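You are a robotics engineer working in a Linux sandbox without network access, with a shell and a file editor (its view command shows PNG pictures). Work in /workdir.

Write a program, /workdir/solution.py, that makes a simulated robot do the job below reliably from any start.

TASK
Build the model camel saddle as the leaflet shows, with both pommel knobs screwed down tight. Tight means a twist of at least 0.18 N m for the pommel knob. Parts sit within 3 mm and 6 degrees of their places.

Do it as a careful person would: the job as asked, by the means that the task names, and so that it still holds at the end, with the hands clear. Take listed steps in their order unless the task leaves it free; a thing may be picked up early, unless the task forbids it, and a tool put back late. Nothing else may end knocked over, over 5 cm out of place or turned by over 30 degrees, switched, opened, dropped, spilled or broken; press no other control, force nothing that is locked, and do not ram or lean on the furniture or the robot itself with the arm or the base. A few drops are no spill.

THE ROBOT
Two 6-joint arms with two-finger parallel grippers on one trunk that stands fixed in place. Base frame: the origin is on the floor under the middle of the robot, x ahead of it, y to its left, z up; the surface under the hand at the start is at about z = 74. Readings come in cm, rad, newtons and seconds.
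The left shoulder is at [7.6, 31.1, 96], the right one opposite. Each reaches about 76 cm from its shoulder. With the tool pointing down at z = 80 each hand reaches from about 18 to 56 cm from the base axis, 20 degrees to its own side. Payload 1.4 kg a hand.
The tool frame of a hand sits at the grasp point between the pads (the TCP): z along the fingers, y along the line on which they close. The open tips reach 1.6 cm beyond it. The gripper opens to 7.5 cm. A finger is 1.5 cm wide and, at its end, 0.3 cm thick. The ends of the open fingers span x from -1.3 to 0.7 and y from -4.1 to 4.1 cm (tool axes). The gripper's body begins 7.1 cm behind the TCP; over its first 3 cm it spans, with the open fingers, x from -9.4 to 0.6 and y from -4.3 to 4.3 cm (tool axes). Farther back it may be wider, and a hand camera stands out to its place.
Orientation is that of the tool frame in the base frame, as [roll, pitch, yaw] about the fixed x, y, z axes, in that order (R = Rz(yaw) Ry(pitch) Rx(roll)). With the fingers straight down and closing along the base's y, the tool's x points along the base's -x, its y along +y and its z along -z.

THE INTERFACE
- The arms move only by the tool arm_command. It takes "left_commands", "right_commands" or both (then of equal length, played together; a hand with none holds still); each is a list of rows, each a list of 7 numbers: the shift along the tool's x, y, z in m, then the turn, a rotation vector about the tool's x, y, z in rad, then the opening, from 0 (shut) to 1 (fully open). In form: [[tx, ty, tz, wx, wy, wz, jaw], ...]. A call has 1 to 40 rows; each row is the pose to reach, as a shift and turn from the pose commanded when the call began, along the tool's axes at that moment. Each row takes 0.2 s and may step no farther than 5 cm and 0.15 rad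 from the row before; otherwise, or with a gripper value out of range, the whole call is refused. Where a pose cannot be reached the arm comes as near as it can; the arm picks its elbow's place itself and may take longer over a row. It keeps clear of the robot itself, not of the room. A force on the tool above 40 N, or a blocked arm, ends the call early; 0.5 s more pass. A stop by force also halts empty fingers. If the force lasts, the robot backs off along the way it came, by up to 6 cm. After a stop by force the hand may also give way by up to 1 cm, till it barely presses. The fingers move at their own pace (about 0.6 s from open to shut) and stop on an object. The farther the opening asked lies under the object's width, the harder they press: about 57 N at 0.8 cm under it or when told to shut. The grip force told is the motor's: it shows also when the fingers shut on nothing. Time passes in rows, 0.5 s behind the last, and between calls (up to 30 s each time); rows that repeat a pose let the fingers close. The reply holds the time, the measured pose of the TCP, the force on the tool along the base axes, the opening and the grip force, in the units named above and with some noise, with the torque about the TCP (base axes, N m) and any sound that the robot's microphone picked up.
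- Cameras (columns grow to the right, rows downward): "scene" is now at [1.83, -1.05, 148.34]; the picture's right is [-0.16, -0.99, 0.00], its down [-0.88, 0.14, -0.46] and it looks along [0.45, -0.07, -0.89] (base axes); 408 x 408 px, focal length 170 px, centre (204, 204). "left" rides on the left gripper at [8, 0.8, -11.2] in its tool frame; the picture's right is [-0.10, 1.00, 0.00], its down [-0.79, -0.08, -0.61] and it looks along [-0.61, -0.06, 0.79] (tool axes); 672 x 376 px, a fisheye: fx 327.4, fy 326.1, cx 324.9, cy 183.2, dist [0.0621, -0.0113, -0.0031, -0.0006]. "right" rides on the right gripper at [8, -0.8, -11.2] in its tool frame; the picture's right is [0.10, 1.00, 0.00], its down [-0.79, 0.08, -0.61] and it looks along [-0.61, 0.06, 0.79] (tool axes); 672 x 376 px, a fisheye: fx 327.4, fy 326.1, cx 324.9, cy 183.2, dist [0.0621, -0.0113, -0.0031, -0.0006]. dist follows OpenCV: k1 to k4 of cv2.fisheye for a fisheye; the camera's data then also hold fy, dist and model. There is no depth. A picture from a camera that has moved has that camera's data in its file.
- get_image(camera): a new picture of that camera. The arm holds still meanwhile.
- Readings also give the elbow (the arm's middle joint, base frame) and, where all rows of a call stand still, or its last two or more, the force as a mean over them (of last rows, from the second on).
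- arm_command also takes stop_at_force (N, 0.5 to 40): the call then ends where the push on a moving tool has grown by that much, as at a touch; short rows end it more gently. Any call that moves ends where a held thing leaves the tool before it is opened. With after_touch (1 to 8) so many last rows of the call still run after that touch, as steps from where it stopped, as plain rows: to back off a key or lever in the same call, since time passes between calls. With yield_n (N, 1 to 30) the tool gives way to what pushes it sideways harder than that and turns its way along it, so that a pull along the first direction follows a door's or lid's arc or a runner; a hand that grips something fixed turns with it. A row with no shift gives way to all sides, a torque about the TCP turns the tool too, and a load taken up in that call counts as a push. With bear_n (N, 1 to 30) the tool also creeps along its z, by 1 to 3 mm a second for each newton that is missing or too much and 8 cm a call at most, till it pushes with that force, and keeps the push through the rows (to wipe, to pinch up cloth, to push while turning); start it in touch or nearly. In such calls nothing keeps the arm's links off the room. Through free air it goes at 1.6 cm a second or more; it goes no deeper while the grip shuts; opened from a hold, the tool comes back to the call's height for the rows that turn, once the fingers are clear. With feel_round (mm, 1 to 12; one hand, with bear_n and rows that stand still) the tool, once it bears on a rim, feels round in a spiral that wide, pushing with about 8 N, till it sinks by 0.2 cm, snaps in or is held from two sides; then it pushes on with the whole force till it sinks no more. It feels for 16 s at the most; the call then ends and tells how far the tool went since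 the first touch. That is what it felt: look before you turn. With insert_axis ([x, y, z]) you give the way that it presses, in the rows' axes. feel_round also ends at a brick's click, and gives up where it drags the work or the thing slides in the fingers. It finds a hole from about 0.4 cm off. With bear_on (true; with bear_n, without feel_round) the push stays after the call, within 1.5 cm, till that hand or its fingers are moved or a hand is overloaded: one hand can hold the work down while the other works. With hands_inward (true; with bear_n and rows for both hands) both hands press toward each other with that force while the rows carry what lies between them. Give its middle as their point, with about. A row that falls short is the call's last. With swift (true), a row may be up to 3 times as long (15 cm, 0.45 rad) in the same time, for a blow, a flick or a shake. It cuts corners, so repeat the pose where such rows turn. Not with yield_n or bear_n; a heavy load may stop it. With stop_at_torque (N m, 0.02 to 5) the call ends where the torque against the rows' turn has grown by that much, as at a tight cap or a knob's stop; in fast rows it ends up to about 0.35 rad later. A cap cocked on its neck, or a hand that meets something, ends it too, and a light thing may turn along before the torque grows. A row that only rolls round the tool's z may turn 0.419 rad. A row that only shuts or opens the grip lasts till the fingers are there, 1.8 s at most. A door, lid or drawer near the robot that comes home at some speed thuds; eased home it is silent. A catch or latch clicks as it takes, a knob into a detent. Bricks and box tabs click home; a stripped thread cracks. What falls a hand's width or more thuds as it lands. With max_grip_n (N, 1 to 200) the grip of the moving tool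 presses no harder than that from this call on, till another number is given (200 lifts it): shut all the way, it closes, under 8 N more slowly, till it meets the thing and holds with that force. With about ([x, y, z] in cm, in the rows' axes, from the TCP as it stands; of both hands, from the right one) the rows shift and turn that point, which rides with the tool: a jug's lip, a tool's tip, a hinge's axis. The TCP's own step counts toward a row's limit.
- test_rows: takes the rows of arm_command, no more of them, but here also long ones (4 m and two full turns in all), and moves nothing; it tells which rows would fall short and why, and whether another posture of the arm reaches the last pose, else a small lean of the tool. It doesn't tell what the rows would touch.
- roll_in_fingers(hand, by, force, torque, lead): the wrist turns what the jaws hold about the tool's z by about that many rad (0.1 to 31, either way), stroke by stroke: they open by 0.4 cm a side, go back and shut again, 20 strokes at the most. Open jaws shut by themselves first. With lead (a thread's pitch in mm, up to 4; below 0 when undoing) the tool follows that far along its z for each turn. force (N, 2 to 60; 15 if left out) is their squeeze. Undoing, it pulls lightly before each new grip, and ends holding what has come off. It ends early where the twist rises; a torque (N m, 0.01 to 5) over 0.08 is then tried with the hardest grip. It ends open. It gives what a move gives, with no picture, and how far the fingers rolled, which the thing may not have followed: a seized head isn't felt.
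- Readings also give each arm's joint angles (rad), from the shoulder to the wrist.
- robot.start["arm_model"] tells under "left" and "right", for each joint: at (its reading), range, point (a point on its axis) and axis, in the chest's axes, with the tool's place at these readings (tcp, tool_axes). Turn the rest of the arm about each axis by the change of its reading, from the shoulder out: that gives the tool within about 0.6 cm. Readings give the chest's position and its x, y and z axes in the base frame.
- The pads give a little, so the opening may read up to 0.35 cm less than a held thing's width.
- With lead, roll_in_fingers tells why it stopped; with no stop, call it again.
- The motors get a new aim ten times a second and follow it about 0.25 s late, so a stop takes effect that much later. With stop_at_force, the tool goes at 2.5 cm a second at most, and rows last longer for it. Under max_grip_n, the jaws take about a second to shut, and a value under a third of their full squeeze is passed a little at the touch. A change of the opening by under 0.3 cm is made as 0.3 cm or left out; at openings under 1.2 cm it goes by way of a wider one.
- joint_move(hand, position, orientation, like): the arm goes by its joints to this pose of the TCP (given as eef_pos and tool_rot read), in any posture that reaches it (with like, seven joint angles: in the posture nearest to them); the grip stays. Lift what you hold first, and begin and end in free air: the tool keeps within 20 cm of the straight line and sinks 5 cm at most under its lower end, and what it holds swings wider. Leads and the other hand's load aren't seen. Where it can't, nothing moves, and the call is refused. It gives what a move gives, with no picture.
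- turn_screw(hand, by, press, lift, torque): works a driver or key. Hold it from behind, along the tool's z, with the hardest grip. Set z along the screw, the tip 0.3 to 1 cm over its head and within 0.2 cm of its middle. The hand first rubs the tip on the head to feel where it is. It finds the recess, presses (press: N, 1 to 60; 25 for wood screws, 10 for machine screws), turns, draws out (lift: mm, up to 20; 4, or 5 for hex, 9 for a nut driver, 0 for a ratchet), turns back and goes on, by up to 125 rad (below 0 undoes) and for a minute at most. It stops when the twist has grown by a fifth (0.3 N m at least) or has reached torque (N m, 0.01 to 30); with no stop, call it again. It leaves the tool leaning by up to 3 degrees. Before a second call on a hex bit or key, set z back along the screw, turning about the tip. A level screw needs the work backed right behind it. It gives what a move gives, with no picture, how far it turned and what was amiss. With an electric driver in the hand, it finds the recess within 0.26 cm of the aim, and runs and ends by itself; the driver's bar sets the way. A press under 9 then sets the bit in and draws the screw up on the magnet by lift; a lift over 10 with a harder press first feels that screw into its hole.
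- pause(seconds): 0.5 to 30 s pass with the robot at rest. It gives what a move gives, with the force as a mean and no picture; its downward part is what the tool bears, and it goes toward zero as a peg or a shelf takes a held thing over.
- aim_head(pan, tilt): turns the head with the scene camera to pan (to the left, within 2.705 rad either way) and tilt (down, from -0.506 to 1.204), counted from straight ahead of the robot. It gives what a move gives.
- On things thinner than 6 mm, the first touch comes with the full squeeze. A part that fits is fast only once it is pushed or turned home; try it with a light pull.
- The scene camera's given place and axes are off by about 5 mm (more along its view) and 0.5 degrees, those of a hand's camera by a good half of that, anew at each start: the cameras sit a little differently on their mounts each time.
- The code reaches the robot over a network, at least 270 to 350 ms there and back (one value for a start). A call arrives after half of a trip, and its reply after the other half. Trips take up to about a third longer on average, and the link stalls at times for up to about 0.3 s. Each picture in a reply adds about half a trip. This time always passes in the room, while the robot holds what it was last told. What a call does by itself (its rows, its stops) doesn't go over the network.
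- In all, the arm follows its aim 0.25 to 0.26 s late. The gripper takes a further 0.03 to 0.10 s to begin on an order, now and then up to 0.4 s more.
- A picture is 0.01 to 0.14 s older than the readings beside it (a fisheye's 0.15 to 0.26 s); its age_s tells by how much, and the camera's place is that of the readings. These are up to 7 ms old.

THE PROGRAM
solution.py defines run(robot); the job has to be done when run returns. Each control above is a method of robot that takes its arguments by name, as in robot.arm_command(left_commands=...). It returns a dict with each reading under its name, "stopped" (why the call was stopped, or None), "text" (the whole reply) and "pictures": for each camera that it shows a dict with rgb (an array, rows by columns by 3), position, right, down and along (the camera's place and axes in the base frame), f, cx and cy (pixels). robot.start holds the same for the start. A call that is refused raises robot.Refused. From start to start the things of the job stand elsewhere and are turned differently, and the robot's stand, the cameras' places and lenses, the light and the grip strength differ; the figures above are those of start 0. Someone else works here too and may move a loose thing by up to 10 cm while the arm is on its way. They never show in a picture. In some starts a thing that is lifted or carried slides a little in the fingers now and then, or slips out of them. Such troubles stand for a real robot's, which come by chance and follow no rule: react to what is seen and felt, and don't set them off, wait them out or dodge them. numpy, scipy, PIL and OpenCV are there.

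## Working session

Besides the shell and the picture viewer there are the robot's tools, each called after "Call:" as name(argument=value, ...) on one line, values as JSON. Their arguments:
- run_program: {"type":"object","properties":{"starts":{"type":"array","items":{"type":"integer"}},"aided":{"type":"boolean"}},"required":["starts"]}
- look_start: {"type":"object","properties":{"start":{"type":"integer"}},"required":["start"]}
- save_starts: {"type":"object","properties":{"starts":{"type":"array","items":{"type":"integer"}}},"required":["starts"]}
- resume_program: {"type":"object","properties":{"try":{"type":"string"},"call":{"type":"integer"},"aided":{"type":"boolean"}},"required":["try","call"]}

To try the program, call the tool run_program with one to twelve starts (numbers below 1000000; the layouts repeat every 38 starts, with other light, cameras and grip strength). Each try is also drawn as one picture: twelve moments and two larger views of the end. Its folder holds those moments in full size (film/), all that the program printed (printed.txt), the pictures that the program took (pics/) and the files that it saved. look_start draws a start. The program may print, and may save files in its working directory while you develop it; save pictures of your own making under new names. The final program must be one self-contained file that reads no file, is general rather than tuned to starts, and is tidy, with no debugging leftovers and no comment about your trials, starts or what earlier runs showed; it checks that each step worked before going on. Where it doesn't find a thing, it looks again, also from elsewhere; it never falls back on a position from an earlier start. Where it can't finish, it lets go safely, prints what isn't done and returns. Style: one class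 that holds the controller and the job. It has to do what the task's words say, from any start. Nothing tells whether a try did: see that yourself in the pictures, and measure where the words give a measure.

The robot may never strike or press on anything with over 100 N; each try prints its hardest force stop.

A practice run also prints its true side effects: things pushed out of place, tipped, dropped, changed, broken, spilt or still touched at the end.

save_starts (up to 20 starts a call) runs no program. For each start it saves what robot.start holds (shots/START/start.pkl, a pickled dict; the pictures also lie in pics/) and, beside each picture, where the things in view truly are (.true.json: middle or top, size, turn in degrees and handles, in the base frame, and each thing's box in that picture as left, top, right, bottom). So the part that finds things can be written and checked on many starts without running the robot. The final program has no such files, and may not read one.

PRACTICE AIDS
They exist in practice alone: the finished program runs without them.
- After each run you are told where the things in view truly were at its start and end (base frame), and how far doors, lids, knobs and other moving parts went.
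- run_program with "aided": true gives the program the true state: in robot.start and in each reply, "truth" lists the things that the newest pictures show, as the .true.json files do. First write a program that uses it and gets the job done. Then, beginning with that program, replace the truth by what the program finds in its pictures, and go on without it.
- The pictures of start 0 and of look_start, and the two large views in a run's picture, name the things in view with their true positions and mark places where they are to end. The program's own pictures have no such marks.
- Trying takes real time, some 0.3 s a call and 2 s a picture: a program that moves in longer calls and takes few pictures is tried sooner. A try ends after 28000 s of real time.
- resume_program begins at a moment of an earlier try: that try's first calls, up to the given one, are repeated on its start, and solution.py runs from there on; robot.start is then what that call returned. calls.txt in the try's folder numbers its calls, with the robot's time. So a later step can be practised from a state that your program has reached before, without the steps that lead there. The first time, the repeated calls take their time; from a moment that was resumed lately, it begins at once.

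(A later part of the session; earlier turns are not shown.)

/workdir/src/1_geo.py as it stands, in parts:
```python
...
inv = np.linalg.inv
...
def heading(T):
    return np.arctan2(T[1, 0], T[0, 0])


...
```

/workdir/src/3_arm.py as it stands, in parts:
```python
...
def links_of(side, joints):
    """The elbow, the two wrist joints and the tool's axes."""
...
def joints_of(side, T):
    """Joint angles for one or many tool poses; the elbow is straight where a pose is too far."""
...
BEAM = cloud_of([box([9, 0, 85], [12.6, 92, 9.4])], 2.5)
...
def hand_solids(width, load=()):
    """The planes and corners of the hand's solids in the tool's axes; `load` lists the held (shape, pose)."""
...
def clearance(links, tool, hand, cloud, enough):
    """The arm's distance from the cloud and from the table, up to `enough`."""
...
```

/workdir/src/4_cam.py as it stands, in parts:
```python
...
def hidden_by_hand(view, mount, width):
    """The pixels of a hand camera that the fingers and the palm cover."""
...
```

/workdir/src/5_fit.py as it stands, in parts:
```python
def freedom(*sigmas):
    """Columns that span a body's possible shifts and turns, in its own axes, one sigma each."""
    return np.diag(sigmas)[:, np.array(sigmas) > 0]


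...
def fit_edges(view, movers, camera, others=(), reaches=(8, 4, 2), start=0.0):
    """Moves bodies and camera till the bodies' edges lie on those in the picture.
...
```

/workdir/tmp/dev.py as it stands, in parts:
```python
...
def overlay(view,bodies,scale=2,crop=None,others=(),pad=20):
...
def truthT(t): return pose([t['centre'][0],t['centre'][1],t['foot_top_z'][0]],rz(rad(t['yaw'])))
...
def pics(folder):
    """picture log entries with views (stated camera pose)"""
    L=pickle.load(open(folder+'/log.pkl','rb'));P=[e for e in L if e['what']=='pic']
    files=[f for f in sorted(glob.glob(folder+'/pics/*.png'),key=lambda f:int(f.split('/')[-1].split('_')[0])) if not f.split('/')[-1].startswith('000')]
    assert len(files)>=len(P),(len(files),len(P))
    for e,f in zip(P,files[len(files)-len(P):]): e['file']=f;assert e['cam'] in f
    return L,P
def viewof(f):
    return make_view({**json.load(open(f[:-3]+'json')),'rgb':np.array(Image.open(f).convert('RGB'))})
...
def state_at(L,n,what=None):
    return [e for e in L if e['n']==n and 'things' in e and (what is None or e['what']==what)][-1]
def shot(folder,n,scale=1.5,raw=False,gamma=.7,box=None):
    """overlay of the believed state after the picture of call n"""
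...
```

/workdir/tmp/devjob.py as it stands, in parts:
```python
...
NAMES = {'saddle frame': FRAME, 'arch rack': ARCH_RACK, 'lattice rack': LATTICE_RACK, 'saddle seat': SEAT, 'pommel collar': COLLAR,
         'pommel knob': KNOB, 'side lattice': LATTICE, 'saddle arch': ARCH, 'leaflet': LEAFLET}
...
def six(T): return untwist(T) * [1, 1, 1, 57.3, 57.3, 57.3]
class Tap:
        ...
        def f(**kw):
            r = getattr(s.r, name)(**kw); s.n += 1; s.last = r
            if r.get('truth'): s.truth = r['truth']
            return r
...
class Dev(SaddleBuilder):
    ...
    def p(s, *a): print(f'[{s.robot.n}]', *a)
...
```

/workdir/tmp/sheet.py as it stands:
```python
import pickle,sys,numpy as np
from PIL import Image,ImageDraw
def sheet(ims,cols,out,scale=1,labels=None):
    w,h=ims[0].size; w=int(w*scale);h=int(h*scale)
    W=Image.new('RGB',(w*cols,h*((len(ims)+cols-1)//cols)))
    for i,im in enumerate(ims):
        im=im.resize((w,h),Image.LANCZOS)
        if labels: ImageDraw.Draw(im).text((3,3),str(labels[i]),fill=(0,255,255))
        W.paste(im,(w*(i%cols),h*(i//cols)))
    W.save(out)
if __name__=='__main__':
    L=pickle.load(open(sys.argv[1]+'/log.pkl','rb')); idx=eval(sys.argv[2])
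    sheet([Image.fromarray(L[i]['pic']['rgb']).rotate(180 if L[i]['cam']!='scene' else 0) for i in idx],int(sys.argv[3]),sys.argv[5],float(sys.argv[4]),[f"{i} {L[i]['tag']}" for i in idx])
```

Call:
run_program(starts=[0], aided=true)

```text
start 0: the program ran to its end; ended at 164 s after 99 calls; force stops 0; side effects: none; picture: runs/010_start0/film.png
truly, at the start (base frame, cm): saddle frame middle [40.3, 3.3, 75.2], turned 144.0 degrees; saddle arch middle [46.4, 27.6, 83.3], turned -88.0 degrees; side lattice middle [48.1, -23.7, 78.7], turned -93.0 degrees; pommel collar middle [31.1, 32.3, 75.5], turned 114.0 degrees; saddle arch middle [46.6, 21.2, 83.3], turned -88.0 degrees; side lattice middle [54.1, -24.0, 78.7], turned -93.0 degrees; pommel collar middle [58.8, 34.5, 75.5], turned 44.0 degrees; saddle seat middle [33.0, -35.6, 75.3], turned -131.0 degrees; pommel knob middle [61.1, -29.1, 75.5], turned 164.0 degrees; pommel knob middle [37.9, -17.0, 75.5], turned -143.0 degrees; arch rack middle [46.5, 24.4, 75.3], turned -88.0 degrees; lattice rack middle [51.1, -23.9, 75.3], turned -93.0 degrees
truly, at the end (base frame, cm): saddle frame middle [28.0, -0.4, 75.2], turned 89.0 degrees; saddle arch middle [46.4, 27.6, 83.3], turned -88.0 degrees; side lattice middle [21.8, -1.2, 80.1], turned -90.0 degrees; pommel collar middle [31.1, 32.3, 75.5], turned 114.0 degrees; saddle arch middle [46.6, 21.2, 83.3], turned -88.0 degrees; side lattice middle [54.1, -24.0, 78.7], turned -93.0 degrees; pommel collar middle [58.8, 34.5, 75.5], turned 44.0 degrees; saddle seat middle [33.0, -35.6, 75.3], turned -131.0 degrees; pommel knob middle [61.1, -29.1, 75.5], turned 164.0 degrees; pommel knob middle [37.9, -17.0, 75.5], turned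 -143.0 degrees; arch rack middle [46.5, 24.4, 75.3], turned -88.0 degrees; lattice rack middle [51.1, -23.9, 75.3], turned -93.0 degrees
.  -0.1 -0.2 -0.3 -0.2] frame:0.64/0.53n296d0.0 seat!!:0.70/0.36n81d0.0 0.1s
[46]   match l cam [ 0.  -0.  -0.  -0.  -0.1 -0.1] frame:0.64/0.53n300d0.0 seat!!:0.68/0.30n84d0.0 0.1s
[50]   hold frame 0.69 0.62 n283 c0 [-0.03  0.    0.02 -0.1  -0.02  0.01] true-believed [-0.14  0.08 -0.1 ] yaw -0.3 tilt 0/0.1
[50]  picked w 3.2 error [-0.33 -0.39  0.32  0.96 -2.66  1.73]
[50] SET DOWN [28.  0. 74.] 90
[52]   hold frame 0.55 0.52 n280 c0 [-0.03  0.    0.   -0.08 -0.04  0.04] true-believed [-0.3  -0.09 -0.19] yaw -0.1 tilt 1/1.2
[59] PICK right side lattice [ 48.25 -23.58  75.1 ] at [0.  0.  6.6] pitch 10 yaw 180
[81]   hold side lattice 0.67 0.64 n64 c4 [-0.06  0.05  0.01 -0.25 -0.19  0.14] true-believed [0.12 0.08 0.06] yaw -0.1 tilt 0/0.2
[81]  picked w 1.22 error [ 0.   -0.18 -0.28  1.86 -1.44 -1.37]
[81] INSERT side lattice [0.  6.  0.9]
[83]   hold side lattice 0.62 0.53 n64 c1 [-0.05  0.02 -0.04  0.07  0.02  0.09] true-believed [0.34 0.02 0.27] yaw 0.7 tilt 1/1.0
[85]   hold side lattice 0.62 0.57 n63 c2 [-0.06  0.03 -0.02 -0.06 -0.01  0.11] true-believed [ 0.49 -0.08  0.48] yaw -0.1 tilt 1/1.1
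[89]   hold side lattice 0.61 0.57 n63 c1 [-0.05  0.03 -0.03 -0.05 -0.01  0.11] true-believed [ 0.49 -0.01  0.34] yaw 0.8 tilt 0/0.1
[93]  lined up [ 0.03  0.    0.04 -0.05 -0.07  0.03] true-believed [0.48 0.01 0.35] yaw 0.0 tilt 0/0.1
[97]   hold side lattice 0.62 0.57 n64 c2 [-0.05  0.04 -0.03 -0.06  0.04  0.1 ] true-believed [0.56 0.03 0.42] yaw 0.0 tilt 0/0.2
Traceback (most recent call last):
  File "solution.py", line 1291, in build
    try: super().build()
         ~~~~~~~~~~~~~^^
  File "solution.py", line 1196, in build
    self.fit_next(sort, slots)
    ~~~~~~~~~~~~~^^^^^^^^^^^^^
  File "solution.py", line 1189, in fit_next
    self.insert(plan.arm, base, local)
    ~~~~~~~~~~~^^^^^^^^^^^^^^^^^^^^^^^
  File "solution.py", line 1270, in insert
    s.p('INSERT', arm.load.kind.name, local[:3, 3]); super().insert(arm, base, local); s.show()
                                                     ~~~~~~~~~~~~~~^^^^^^^^^^^^^^^^^^
  File "solution.py", line 1095, in insert
    self.let_go(arm, self.frame, PICK_RISE + 1)
    ~~~~~~~~~~~^^^^^^^^^^^^^^^^^^^^^^^^^^^^^^^^
  File "solution.py", line 1063, in let_go
    self.move(arm, raised(self.tool(arm), rise), 0.4)
    ~~~~~~~~~^^^^^^^^^^^^^^^^^^^^^^^^^^^^^^^^^^^^^^^^
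  File "solution.py", line 742, in move
    raise RuntimeError("the hand does not get to its place")
RuntimeError: the hand does not get to its place
```

```bash
cd /workdir && python3 - <<'EOF'
exec(open('tmp/dev.py').read())
d='runs/010_start0'
sheet([shot(d,n,1.1,raw=r) for n in (81,85,93,97) for r in (1,0)],2,'tmp/a.png',1)
EOF
```

```text
(no output)
```

View /workdir/tmp/a.png

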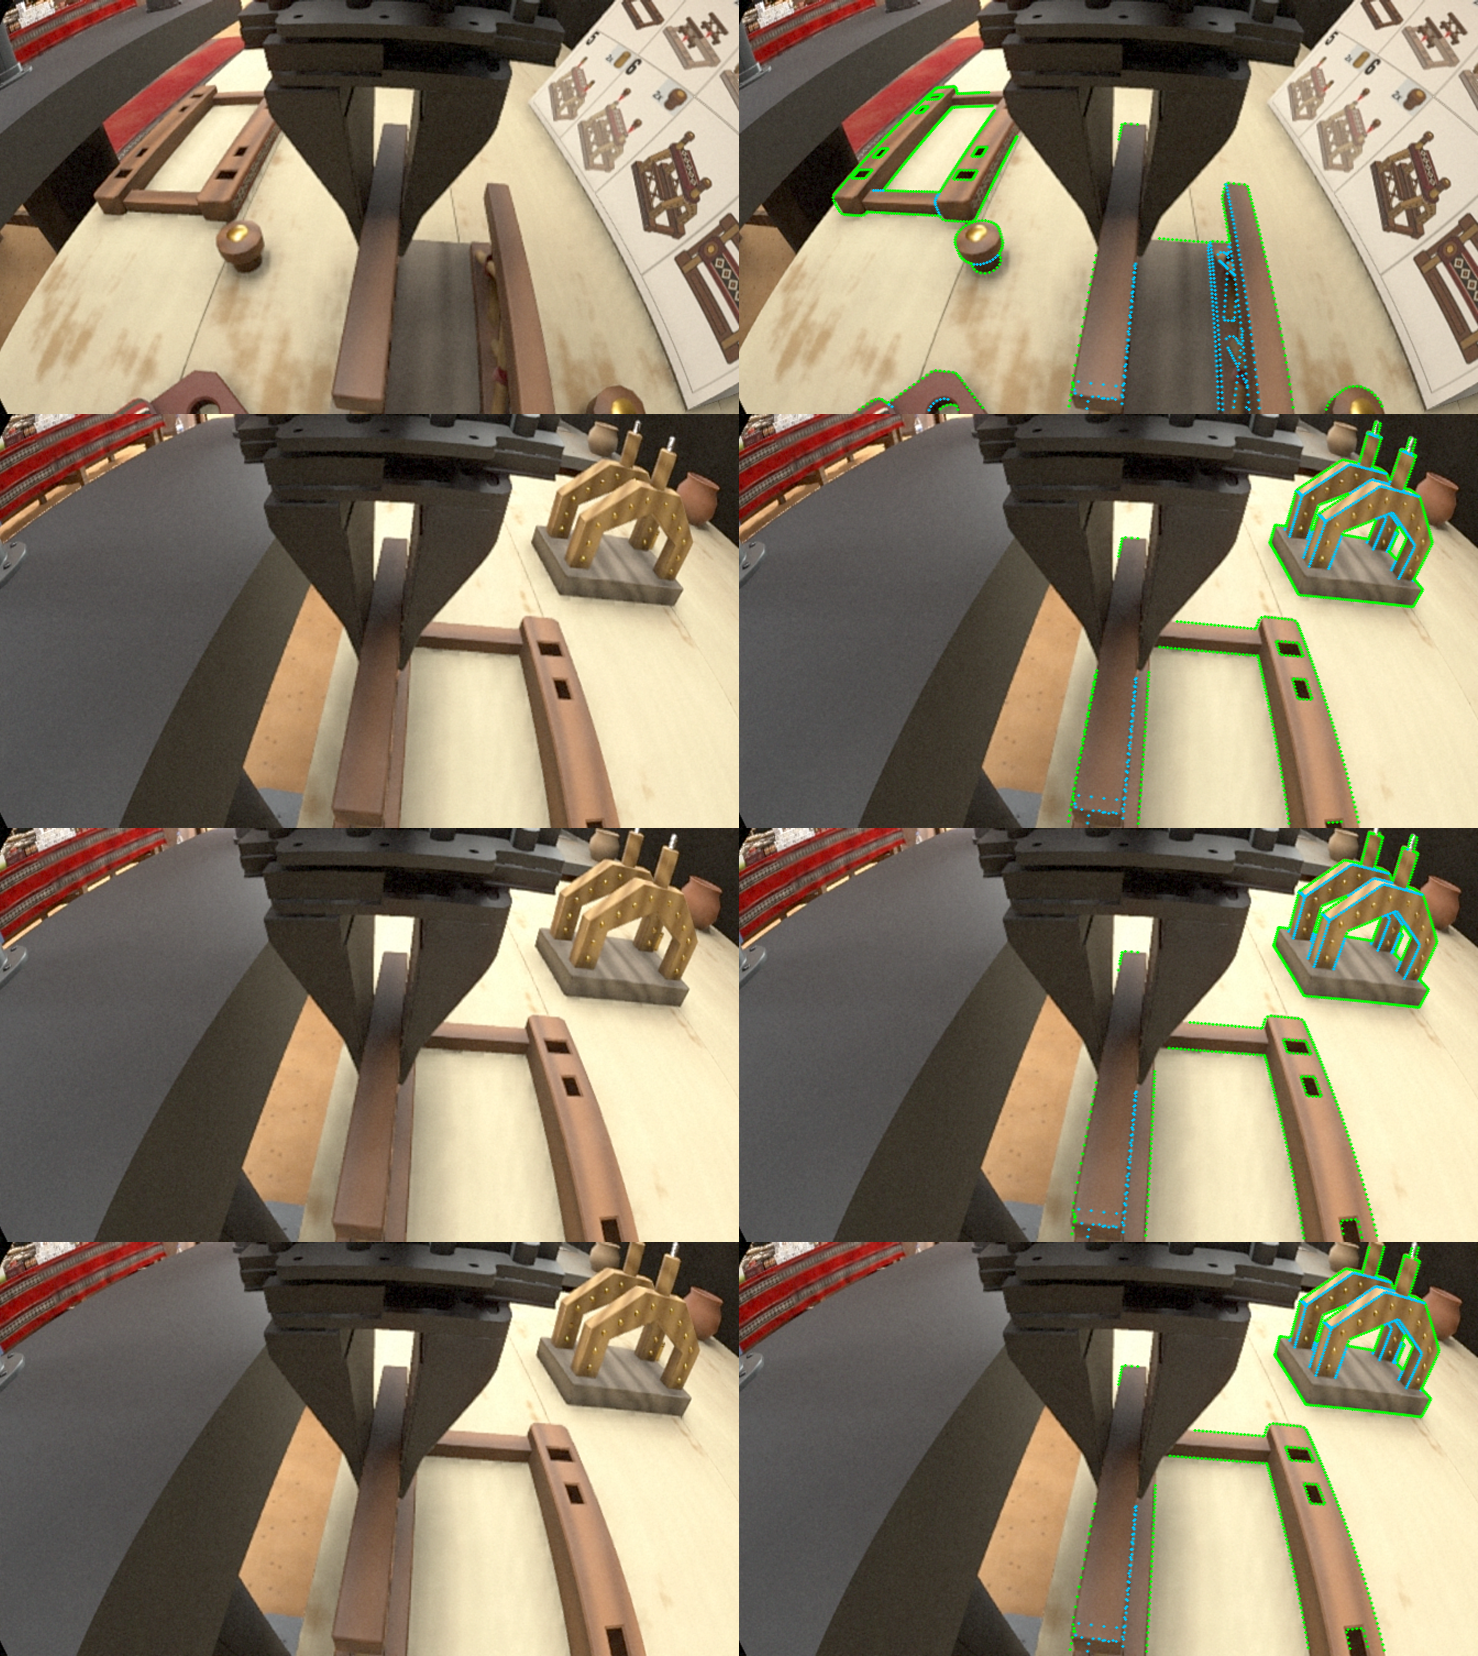

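```bash
cd /workdir && sed -n 1,30p runs/010_start0/printed.txt | cut -c1-200; python3 - <<'EOF'
exec(open('tmp/dev.py').read())
d='runs/010_start0';L,P=pics(d)
ns=[p['n'] for p in P if 59<p['n']<80];print(ns)
for n in ns:
    s=state_at(L,n);print(n,[(t['kind'][-7:],t['T'][:3,3].round(2),round(np.degrees(heading(t['T'])),1)) for t in s['things'] if 'latt' in t['kind']])
sheet([shot(d,n,1.4,box=(150,50,500,376)) for n in ns[:6]],3,'tmp/a.png',1,ns)
EOF
```

```text
[9] mount [ 0.    0.05  0.28 -0.1   0.   -0.09]
[11]   match l cam [ 0.3 -0.1 -0.6 -3.3 -1.1  1.4] frame:0.90/0.89n140d0.1 collar!!:0.24/0.02n26d0.0 rchrack:0.73/0.72n198d0.1 icerack:0.70/0.67n89d0.3 0.2s
[19] mount [ 0.17 -0.17 -0.04  0.07  0.16  0.09]
[24] PICK left frame [40.41  3.29 74.  ] at [0. 6. 2.] pitch 0 yaw 180
[42]   match l cam [ 0.1 -0.  -0.1 -0.2 -0.3 -0.2] frame:0.64/0.53n296d0.0 seat!!:0.70/0.36n81d0.0 0.1s
[46]   match l cam [ 0.  -0.  -0.  -0.  -0.1 -0.1] frame:0.64/0.53n300d0.0 seat!!:0.68/0.30n84d0.0 0.1s
[50]   hold frame 0.69 0.62 n283 c0 [-0.03  0.    0.02 -0.1  -0.02  0.01] true-believed [-0.14  0.08 -0.1 ] yaw -0.3 tilt 0/0.1
[50]  picked w 3.2 error [-0.33 -0.39  0.32  0.96 -2.66  1.73]
[50] SET DOWN [28.  0. 74.] 90
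[52]   hold frame 0.55 0.52 n280 c0 [-0.03  0.    0.   -0.08 -0.04  0.04] true-believed [-0.3  -0.09 -0.19] yaw -0.1 tilt 1/1.2
[59] PICK right side lattice [ 48.25 -23.58  75.1 ] at [0.  0.  6.6] pitch 10 yaw 180
[81]   hold side lattice 0.67 0.64 n64 c4 [-0.06  0.05  0.01 -0.25 -0.19  0.14] true-believed [0.12 0.08 0.06] yaw -0.1 tilt 0/0.2
[81]  picked w 1.22 error [ 0.   -0.18 -0.28  1.86 -1.44 -1.37]
[81] INSERT side lattice [0.  6.  0.9]
[83]   hold side lattice 0.62 0.53 n64 c1 [-0.05  0.02 -0.04  0.07  0.02  0.09] true-believed [0.34 0.02 0.27] yaw 0.7 tilt 1/1.0
[85]   hold side lattice 0.62 0.57 n63 c2 [-0.06  0.03 -0.02 -0.06 -0.01  0.11] true-believed [ 0.49 -0.08  0.48] yaw -0.1 tilt 1/1.1
[89]   hold side lattice 0.61 0.57 n63 c1 [-0.05  0.03 -0.03 -0.05 -0.01  0.11] true-believed [ 0.49 -0.01  0.34] yaw 0.8 tilt 0/0.1
[93]  lined up [ 0.03  0.    0.04 -0.05 -0.07  0.03] true-believed [0.48 0.01 0.35] yaw 0.0 tilt 0/0.1
[97]   hold side lattice 0.62 0.57 n64 c2 [-0.05  0.04 -0.03 -0.06  0.04  0.1 ] true-believed [0.56 0.03 0.42] yaw 0.0 tilt 0/0.2
Traceback (most recent call last):
  File "solution.py", line 1291, in build
    try: super().build()
         ~~~~~~~~~~~~~^^
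  File "solution.py", line 1196, in build
    self.fit_next(sort, slots)
    ~~~~~~~~~~~~~^^^^^^^^^^^^^
  File "solution.py", line 1189, in fit_next
    self.insert(plan.arm, base, local)
    ~~~~~~~~~~~^^^^^^^^^^^^^^^^^^^^^^^
  File "solution.py", line 1270, in insert
[65, 67, 69, 77]
65 [('lattice', array([ 48.17, -23.73,  75.1 ]), np.float64(-93.6)), ('lattice', array([ 54.19, -24.07,  75.1 ]), np.float64(-93.5)), ('ce rack', array([ 51.14, -23.92,  74.  ]), np.float64(-93.5))]
67 [('lattice', array([ 48.2 , -23.73,  75.1 ]), np.float64(-93.5)), ('lattice', array([ 54.24, -24.06,  75.1 ]), np.float64(-93.4)), ('ce rack', array([ 51.17, -23.93,  74.  ]), np.float64(-93.3))]
69 [('lattice', array([ 48.19, -23.7 ,  75.1 ]), np.float64(-93.5)), ('lattice', array([ 54.25, -24.04,  75.1 ]), np.float64(-93.4)), ('ce rack', array([ 51.17, -23.92,  74.  ]), np.float64(-93.3))]
77 [('lattice', array([ 48.2 , -23.59,  75.1 ]), np.float64(-93.7)), ('lattice', array([ 54.29, -24.02,  75.1 ]), np.float64(-93.7)), ('ce rack', array([ 51.19, -23.87,  74.  ]), np.float64(-93.6))]
```

View /workdir/tmp/a.png

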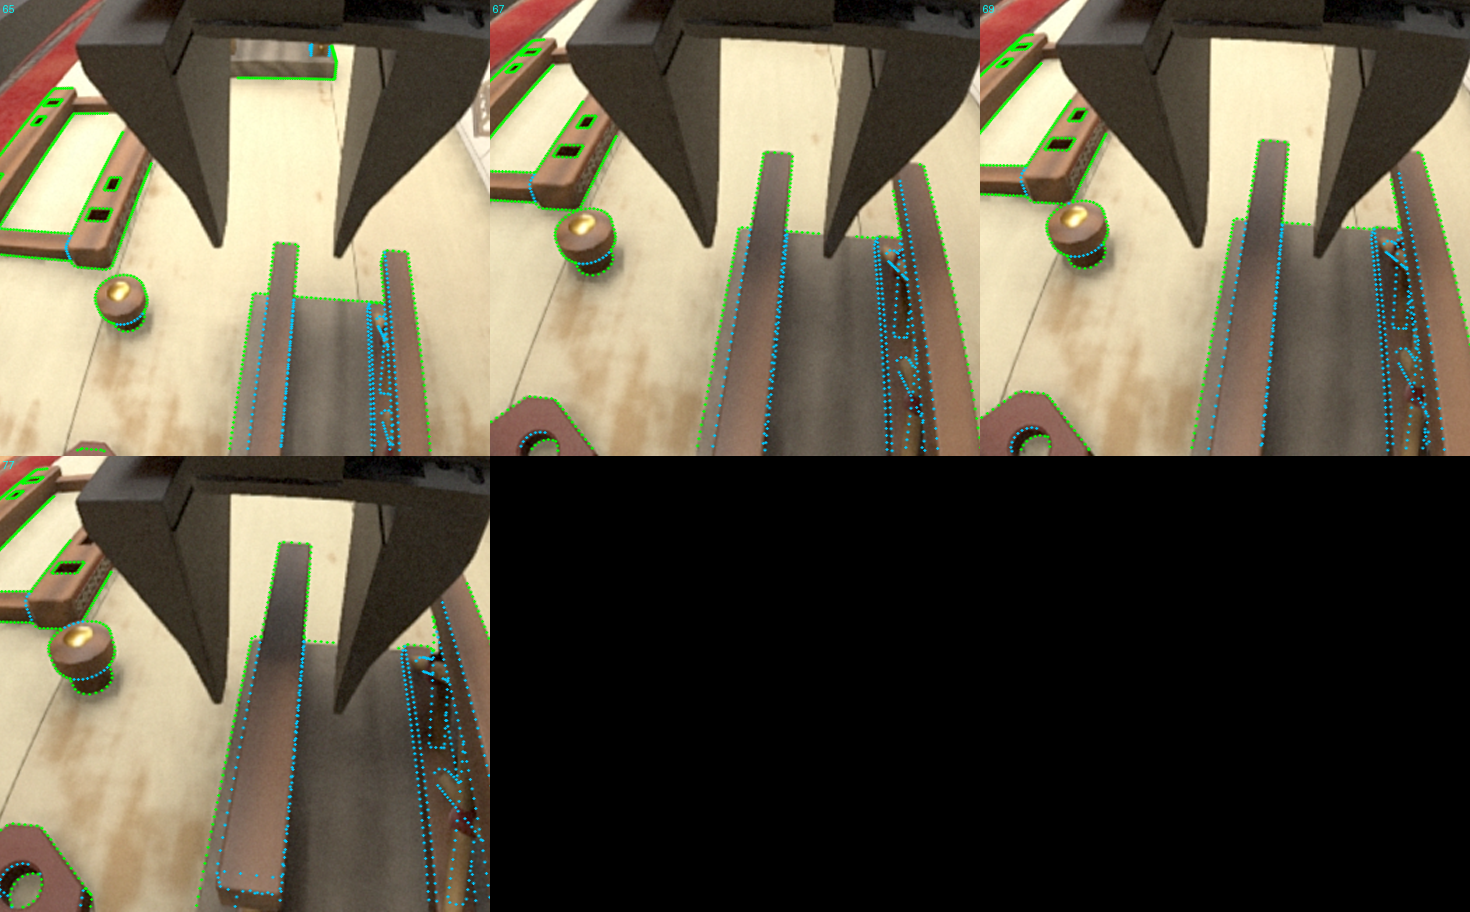

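```bash
cd /workdir && python3 - <<'EOF'
exec(open('tmp/dev.py').read())
d='runs/010_start0';L,P=pics(d);ims=[]
for n in (65,77,81,85,93):
    e=[p for p in P if p['n']==n][0];v=viewof(e['file']);s=state_at(L,n);A=s['arms'][1];v.T=s['cam'];v.blind=hidden_by_hand(v,A['mount'],A['width'])
    B=[(NAMES[t['name']].form,truthT(t)) for t in e['truth'] if t['name'] in NAMES and t['name']!='leaflet']
    print(n,[(t['name'][-6:],t['centre'],t['foot_top_z'],t['yaw']) for t in e['truth'] if 'latt' in t['name'] or 'frame' in t['name']])
    print('   believed',[(t['kind'][-6:],t['T'][:3,3].round(2),round(np.degrees(heading(t['T'])),1)) for t in s['things'] if 'latt' in t['kind'] or 'frame' in t['kind']])
    S=freedom(1,1,1,.03,.03,.03);f=fit_edges(v,[(F,T,0*S) for F,T in B],S,reaches=(12,6,3,2))
    print('   cam',six(inv(v.T)@f.camera),f.share, 'tool',(f.camera@inv(A['mount']))[:3,3],(v.T@inv(A['mount']))[:3,3],A['read'][:3,3]);v.T=f.camera
    ims.append(overlay(v,B,1.1))
sheet(ims[1:],2,'tmp/a.png',1)
EOF
```

```text
65 [(' frame', [28.0, -0.4, 75.2], [74.0, 76.4], 89.0), ('attice', [48.1, -23.7, 78.7], [75.1, 82.4], -93.0), ('attice', [54.1, -24.0, 78.7], [75.1, 82.4], -93.0), ('e rack', [51.1, -23.9, 75.3], [74.0, 76.6], -93.0)]
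   believed [('frame', array([28.06, -0.49, 74.  ]), np.float64(89.5)), ('attice', array([ 48.17, -23.73,  75.1 ]), np.float64(-93.6)), ('attice', array([ 54.19, -24.07,  75.1 ]), np.float64(-93.5)), ('e rack', array([ 51.14, -23.92,  74.  ]), np.float64(-93.5))]
   cam [-0.02  0.02  0.14 -0.    0.19  0.07] 0.749492185930641 tool [ 48.11 -23.67  91.07] [ 48.14 -23.79  91.15] [ 47.97 -23.78  90.93]
77 [(' frame', [28.0, -0.4, 75.2], [74.0, 76.4], 89.0), ('attice', [48.1, -23.7, 78.7], [75.1, 82.4], -93.0), ('attice', [54.1, -24.0, 78.7], [75.1, 82.4], -93.0), ('e rack', [51.1, -23.9, 75.3], [74.0, 76.6], -93.0)]
   believed [('frame', array([28.02, -0.58, 74.  ]), np.float64(89.7)), ('attice', array([ 48.2 , -23.59,  75.1 ]), np.float64(-93.7)), ('attice', array([ 54.29, -24.02,  75.1 ]), np.float64(-93.7)), ('e rack', array([ 51.19, -23.87,  74.  ]), np.float64(-93.6))]
   cam [-0.04  0.14  0.29  0.14  0.43  0.02] 0.6395842684480503 tool [ 48.1  -23.36  81.6 ] [ 48.18 -23.64  81.72] [ 47.99 -23.58  81.44]
81 [(' frame', [28.0, -0.4, 75.2], [74.0, 76.4], 89.0), ('attice', [48.2, -23.7, 82.0], [78.4, 85.7], -93.0), ('attice', [54.1, -24.0, 78.7], [75.1, 82.4], -93.0), ('e rack', [51.1, -23.9, 75.3], [74.0, 76.6], -93.0)]
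   believed [('frame', array([28.02, -0.58, 74.  ]), np.float64(89.7)), ('attice', array([ 48.2 , -23.51,  78.34]), np.float64(-93.6)), ('attice', array([ 54.29, -24.02,  75.1 ]), np.float64(-93.7)), ('e rack', array([ 51.19, -23.87,  74.  ]), np.float64(-93.6))]
   cam [-0.09  0.08  0.37  0.14  0.49  0.18] 0.6812715115478228 tool [ 48.24 -23.31  84.81] [ 48.27 -23.61  85.02] [ 48.08 -23.55  84.75]
85 [(' frame', [28.0, -0.4, 75.2], [74.0, 76.4], 89.0), ('attice', [22.1, -0.4, 81.7], [78.0, 85.4], -91.0), ('attice', [54.1, -24.0, 78.7], [75.1, 82.4], -93.0), ('e rack', [51.1, -23.9, 75.3], [74.0, 76.6], -93.0)]
   believed [('frame', array([27.96, -0.73, 74.  ]), np.float64(89.5)), ('attice', array([22.21, -0.28, 77.63]), np.float64(-90.4)), ('attice', array([ 54.29, -24.02,  75.1 ]), np.float64(-93.7)), ('e rack', array([ 51.19, -23.87,  74.  ]), np.float64(-93.6))]
   cam [ 0.01  0.47  0.14  0.47 -0.09  0.23] 0.6976933387905342 tool [22.1  -0.05 84.45] [22.13 -0.39 84.27] [22.35 -0.62 84.52]
93 [(' frame', [28.0, -0.4, 75.2], [74.0, 76.4], 89.0), ('attice', [22.0, -0.8, 80.6], [76.9, 84.3], -91.0), ('attice', [54.1, -24.0, 78.7], [75.1, 82.4], -93.0), ('e rack', [51.1, -23.9, 75.3], [74.0, 76.6], -93.0)]
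   believed [('frame', array([27.94, -0.71, 74.  ]), np.float64(89.6)), ('attice', array([21.94, -0.66, 76.66]), np.float64(-90.4)), ('attice', array([ 54.29, -24.02,  75.1 ]), np.float64(-93.7)), ('e rack', array([ 51.19, -23.87,  74.  ]), np.float64(-93.6))]
   cam [-0.03  0.34  0.15  0.28 -0.12  0.25] 0.6995676601904561 tool [22.   -0.47 83.39] [21.98 -0.76 83.3 ] [22.2  -0.97 83.46]
```

View /workdir/tmp/a.png

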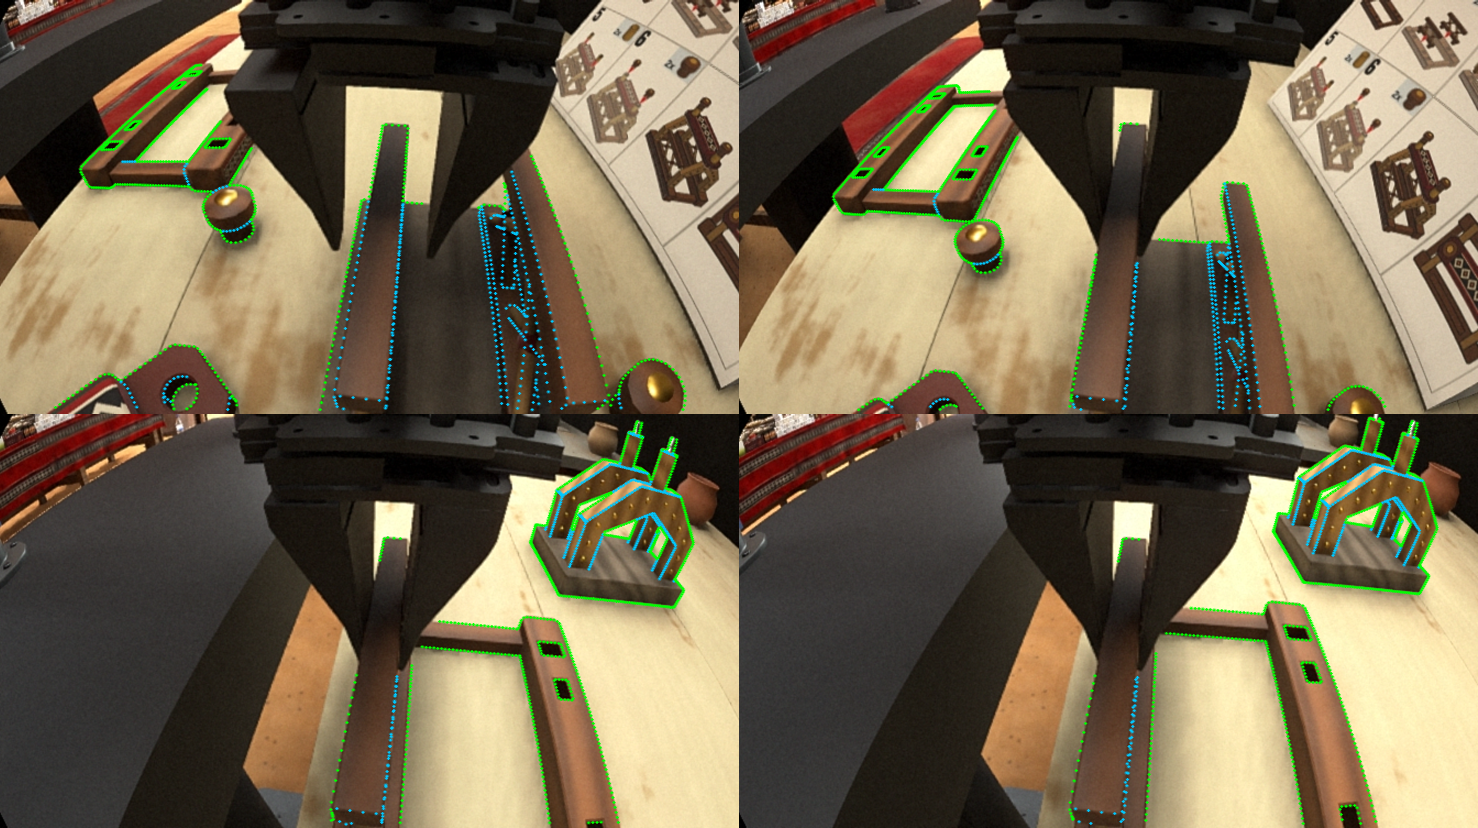

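```bash
cd /workdir && tail -4 runs/010_start0/calls.txt | cut -c1-400; python3 - <<'EOF'
exec(open('tmp/dev.py').read())
L,P=pics('runs/010_start0')
for e in L[-6:]:
    if e['what']=='send': print(e['n'],e['goal'][:3,3],e['read'][:3,3],joints_of(-1,e['goal']),joints_of(-1,e['read']),e['force'])
e=L[-1];h=hand_solids(3.6)
for T in (e['goal'],e['read']):
    l=links_of(-1,joints_of(-1,T))[0];print(l,clearance(l,T,h,BEAM,10))
EOF
cat tmp/ba.py; cat tmp/params.py; cat tmp/models0.py | head -50
```

```text
96 159.4 s arm_command
97 159.7 s get_image
98 162.1 s arm_command
99 163.8 s arm_command
96 [22.19 -0.97 81.18] [22.13 -0.99 82.83] [1.08 0.44 1.97 0.61 0.09 0.46] [1.08 0.41 1.94 0.67 0.08 0.46] [-0.5, -1.4, 17.3]
98 [22.13 -1.   82.78] [22.13 -1.07 82.98] [1.08 0.41 1.94 0.67 0.09 0.46] [1.08 0.41 1.94 0.68 0.08 0.46] [0.2, 0.7, 0.9]
99 [22.12 -1.07 87.16] [22.05 -1.16 84.3 ] [1.08 0.34 1.85 0.83 0.08 0.46] [1.08 0.38 1.91 0.73 0.08 0.46] [0.3, 0.2, -1.4]
[[ 11.05 -20.58 120.93]
 [ 22.12   0.07 111.59]
 [ 22.54   0.86 104.25]] 2.3952801310270004
[[ 11.59 -19.55 120.49]
 [ 22.13   0.11 108.73]
 [ 22.53   0.86 101.38]] 2.3000260556458567
from scipy.spatial import cKDTree
def bundle(KINDS,views,objs,seen,reaches,camsig=(1,1,1,.05,.05,.05),psig=.15,fixed=()):
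    """objs: key->[kind,T,sigma6]; seen: per view list of keys"""
    names=[(k,n) for k,(f,p) in KINDS.items() for n in p if (k,n) not in fixed and k not in fixed]
    keys=list(objs); acc={k:np.zeros(6) for k in keys}
    for reach in reaches:
        M={k:f(p) for k,(f,p) in KINDS.items()};dP={}
        for k,n in names:
            f,p=KINDS[k];m=f({**p,n:p[n]+.002});F=lambda m:np.c_[m.P,.3*(m.N1+m.N2)]
            d,j=cKDTree(F(m)).query(F(M[k]));g=(m.P[j]-M[k].P)/.002;g[d>.01]=0;dP[k,n]=g
        nv=6*len(views)+6*len(keys)+len(names)+1;H=np.zeros((nv,nv));g=np.zeros(nv);sh=[];res=[]
        for vi,v in enumerate(views):
            bodies=[(M[objs[k][0]],objs[k][1]) for k in seen[vi]];a=b=0
            for bi,k in enumerate(seen[vi]):
                form,T=bodies[bi];e=visible_edges(v,form,T,bodies[:bi]+bodies[bi+1:],most=1500)
                if not len(e.P): continue
                miss,st=edge_candidates(v,e,reach);w=max(reach*.3,.7)
                tc=inv(v.T)@T;X=apply(tc,e.P)
                sl=np.stack([((project(v,X+d)-e.pixels)*e.normal).sum(1) for d in .01*np.eye(3)],1)*100
                be=st*np.exp(-.5*(miss/w)**2);W=be/(be.sum(1,keepdims=True)+.15)*e.weight[:,None]/w**2
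                own=sl@tc[:3,:3];J=np.zeros((len(X),nv));J[:,6*vi:6*vi+6]=-np.c_[sl,np.cross(X,sl)]
                o=6*len(views)+6*keys.index(k);J[:,o:o+6]=np.c_[own,np.cross(e.P,own)]
                for ni,(kk,n) in enumerate(names):
                    if kk==objs[k][0]: J[:,nv-1-len(names)+ni]=(own*dP[kk,n][e.index]).sum(1)
                J[:,-1]=e.sign*(form.kind[e.index]!=2)
                H+=J.T@(J*W.sum(1,keepdims=True));g+=J.T@(W*miss).sum(1)
                a+=e.weight@(st*np.exp(-.5*miss**2)).max(1);b+=e.weight.sum()
            sh.append(a/max(b,1))
        sig=np.r_[np.tile(camsig,len(views)),np.concatenate([np.maximum(objs[k][2],1e-5) for k in keys]),[psig]*len(names),1]
        x0=np.r_[np.zeros(6*len(views)),np.concatenate([acc[k] for k in keys]),np.zeros(len(names)+1)]
        C=inv(H+np.diag(sig**-2.));x=C@(g-x0/sig**2)
        for vi,v in enumerate(views): v.T=v.T@twist(x[6*vi:6*vi+6])
        for ki,k in enumerate(keys):
            d=x[6*len(views)+6*ki:][:6];objs[k][1]=objs[k][1]@twist(d);acc[k]+=d
        for ni,(k,n) in enumerate(names): KINDS[k][1][n]+=x[nv-1-len(names)+ni]
    print('shares',np.array(sh),'bias',x[-1])
    for k,(f,p) in KINDS.items():
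        if k not in fixed: print(k,{n:round(float(v),2) for n,v in p.items()})
    return {k:f(p) for k,(f,p) in KINDS.items()}
for k,p in {'saddle frame': {'ry': 6.013, 'L': 24.991, 'rw': 3.361, 'h': 2.4, 'bev': 0.35, 'cx': 10.967, 'cz': 0.754, 'cw': 1.844, 'ch': 1.362, 'ax': 8.785, 'ay': 5.975, 'al': 1.44, 'aw': 1.891, 'lx': 4.989, 'ly': 5.975, 'll': 1.729, 'lw': 1.059}, 'arch rack': {'a': 10.986, 'b': 15.912, 'h': 2.659, 'bev': 0.162}, 'lattice rack': {'a': 14.916, 'b': 9.898, 'h': 2.547, 'bev': 0.062}, 'saddle seat': {'L': 21.55, 'W': 5.37, 'c': 0.997, 't': 1.015, 'hr': 0.927, 'hx': 8.773, 'top': 2.648, 'cl': 13.028, 'cw': 5.132, 'bev': 0.45}, 'pommel collar': {'r': 1.144, 'h': 2.935, 'ri': 0.923}, 'pommel knob': {'rn': 1.132, 'z0': 1.531, 'r0': 1.55, 'r': 1.672, 'z1': 1.8, 'z2': 2.759, 'rt': 0.989, 'z3': 3.137}, 'side lattice': {'top': 7.189, 'th': 1.097, 'L': 13.508, 'tw': 1.288, 'bh': 0.785, 'bL': 13.514, 'bw': 1.317, 'sx': 3.038, 'dx': 2.379, 'sy': -0.047, 'z0': 2.311, 'z1': 6.106, 'sr': 0.315}, 'saddle arch': {'t': 1.727, 'yi': 4.84, 'yo': 7.162, 'zo': 6.734, 'zi': 5.962, 'yt': 2.602, 'zt': 11.275, 'za': 9.002, 'rp': 0.783, 'zp': 15.006, 'rs': 0.304, 'zs': 16.547}}.items(): KINDS[k][1].update(p)
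def frame_shape(p):
    S=[box([0,s*p['ry'],1.2],[p['L'],p['rw'],p['h']],p['bev']) for s in(-1,1)]
    S+=[box([s*p['cx'],0,p['cz']],[p['cw'],10,p['ch']],.15) for s in(-1,1)]
    H=[]
    z=1.2+p['h']/2
    for i in(-1,1):
        for j in(-1,1):
            H+=rim_of_hole(rectangle(i*p['ax'],j*p['ay'],z,p['al'],p['aw']))+rim_of_hole(rectangle(i*p['lx'],j*p['ly'],z,p['ll'],p['lw']))
    return shape(S,H)
FR=dict(ry=6.0,L=25,rw=3.2,h=2.4,bev=.3,cx=11.3,cz=1.1,cw=1.8,ch=1.4,ax=8.8,ay=6.,al=1.4,aw=1.8,lx=4.8,ly=6.,ll=1.8,lw=1.0)
def seat_shape(p):
    a,b,c=p['L']/2,p['W']/2,p['c'];hx=p['hx'];m=2*hx-a
    def slab(pts,s): return solid([(s*x,y,z) for x,y in pts for z in(0,p['t'])])
    outer=[(a,0),(a,b-c),(a-c,b),(hx,b),(m+c,b),(m,b),(m,0),(m,-b),(m+c,-b),(hx,-b),(a-c,-b),(a,c-b)]
    inner=ring(p['hr'],0,(hx,0),12)[:,:2]
    S=[slab([outer[k-1],outer[k],inner[k-1],inner[k]],s) for k in range(12) for s in(-1,1)]
    return shape(S+[box([0,0,p['t']/2],[2*m,2*b,p['t']]),box([0,0,p['top']-1],[p['cl'],p['cw'],2],p['bev'])])
SE=dict(L=21.6,W=5.4,c=1.0,t=1.0,hr=.85,hx=8.8,top=2.7,cl=13.6,cw=5.0,bev=.5)
def collar_shape(p): return shape([lathe([(p['r'],0),(p['r'],p['h'])])],rim_of_hole(ring(p['ri'],p['h'],sides=16)))
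CO=dict(r=1.12,h=3.,ri=.85)
def knob_shape(p): return shape([lathe([(p['rn'],0),(p['rn'],p['z0']+.1)]),lathe([(p['r0'],p['z0']),(p['r'],p['z1']),(p['r'],p['z2']),(p['rt'],p['z3'])],rad(80))])
KN=dict(rn=1.1,z0=1.3,r0=1.5,r=1.67,z1=1.5,z2=2.5,rt=1.1,z3=2.9)
def lattice_shape(p):
    S=[box([0,0,p['top']-p['th']/2],[p['L'],p['tw'],p['th']]),box([0,0,1.5+p['bh']/2],[p['bL'],p['bw'],p['bh']])]
    for s in(-1,1):
        for t in(-1,1): S.append(rod([s*p['sx']-t*p['dx'],t*p['sy'],p['z0']],[s*p['sx']+t*p['dx'],t*p['sy'],p['z1']],p['sr']))
    return shape(S)
LA=dict(top=7.3,th=1.3,L=13.6,tw=1.3,bh=.8,bL=13.6,bw=1.2,sx=3.2,dx=2.6,sy=0.01,z0=2.2,z1=6.2,sr=.28)
def arch_shape(p):
    def prism(pts): return solid([(s*p['t']/2,y,z) for y,z in pts for s in(-1,1)])
    S=[]
    for s in(-1,1):
        S.append(prism([(s*p['yi'],1.5),(s*p['yo'],1.5),(s*p['yo'],p['zo']),(s*p['yi'],p['zi']+.5),(s*p['yi'],p['zi'])]))
        S.append(prism([(s*p['yi'],p['zi']),(s*p['yo'],p['zo']),(s*p['yt'],p['zt']),(0,p['zt']),(0,p['za'])]))
    S.append(lathe([(p['rp'],p['zt']-.1),(p['rp'],p['zp'])]))
    S.append(lathe([(p['rs'],p['zp']-.1),(p['rs'],p['zs']-.2),(p['rs']-.12,p['zs'])]))
    return shape(S)
AR=dict(t=1.6,yi=4.8,yo=7.2,zo=6.7,zi=5.7,yt=2.5,zt=10.9,za=8.5,rp=.72,zp=14.9,rs=.3,zs=16.5)
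def rack_shape(p): return shape([box([0,0,p['h']/2],[p['a'],p['b'],p['h']],p['bev'])])
KINDS={'saddle frame':(frame_shape,FR),'arch rack':(rack_shape,dict(a=11,b=16,h=2.6,bev=.12)),'lattice rack':(rack_shape,dict(a=15,b=10,h=2.6,bev=.12)),'saddle seat':(seat_shape,SE),'pommel collar':(collar_shape,CO),'pommel knob':(knob_shape,KN),'side lattice':(lattice_shape,LA),'saddle arch':(arch_shape,AR)}
```

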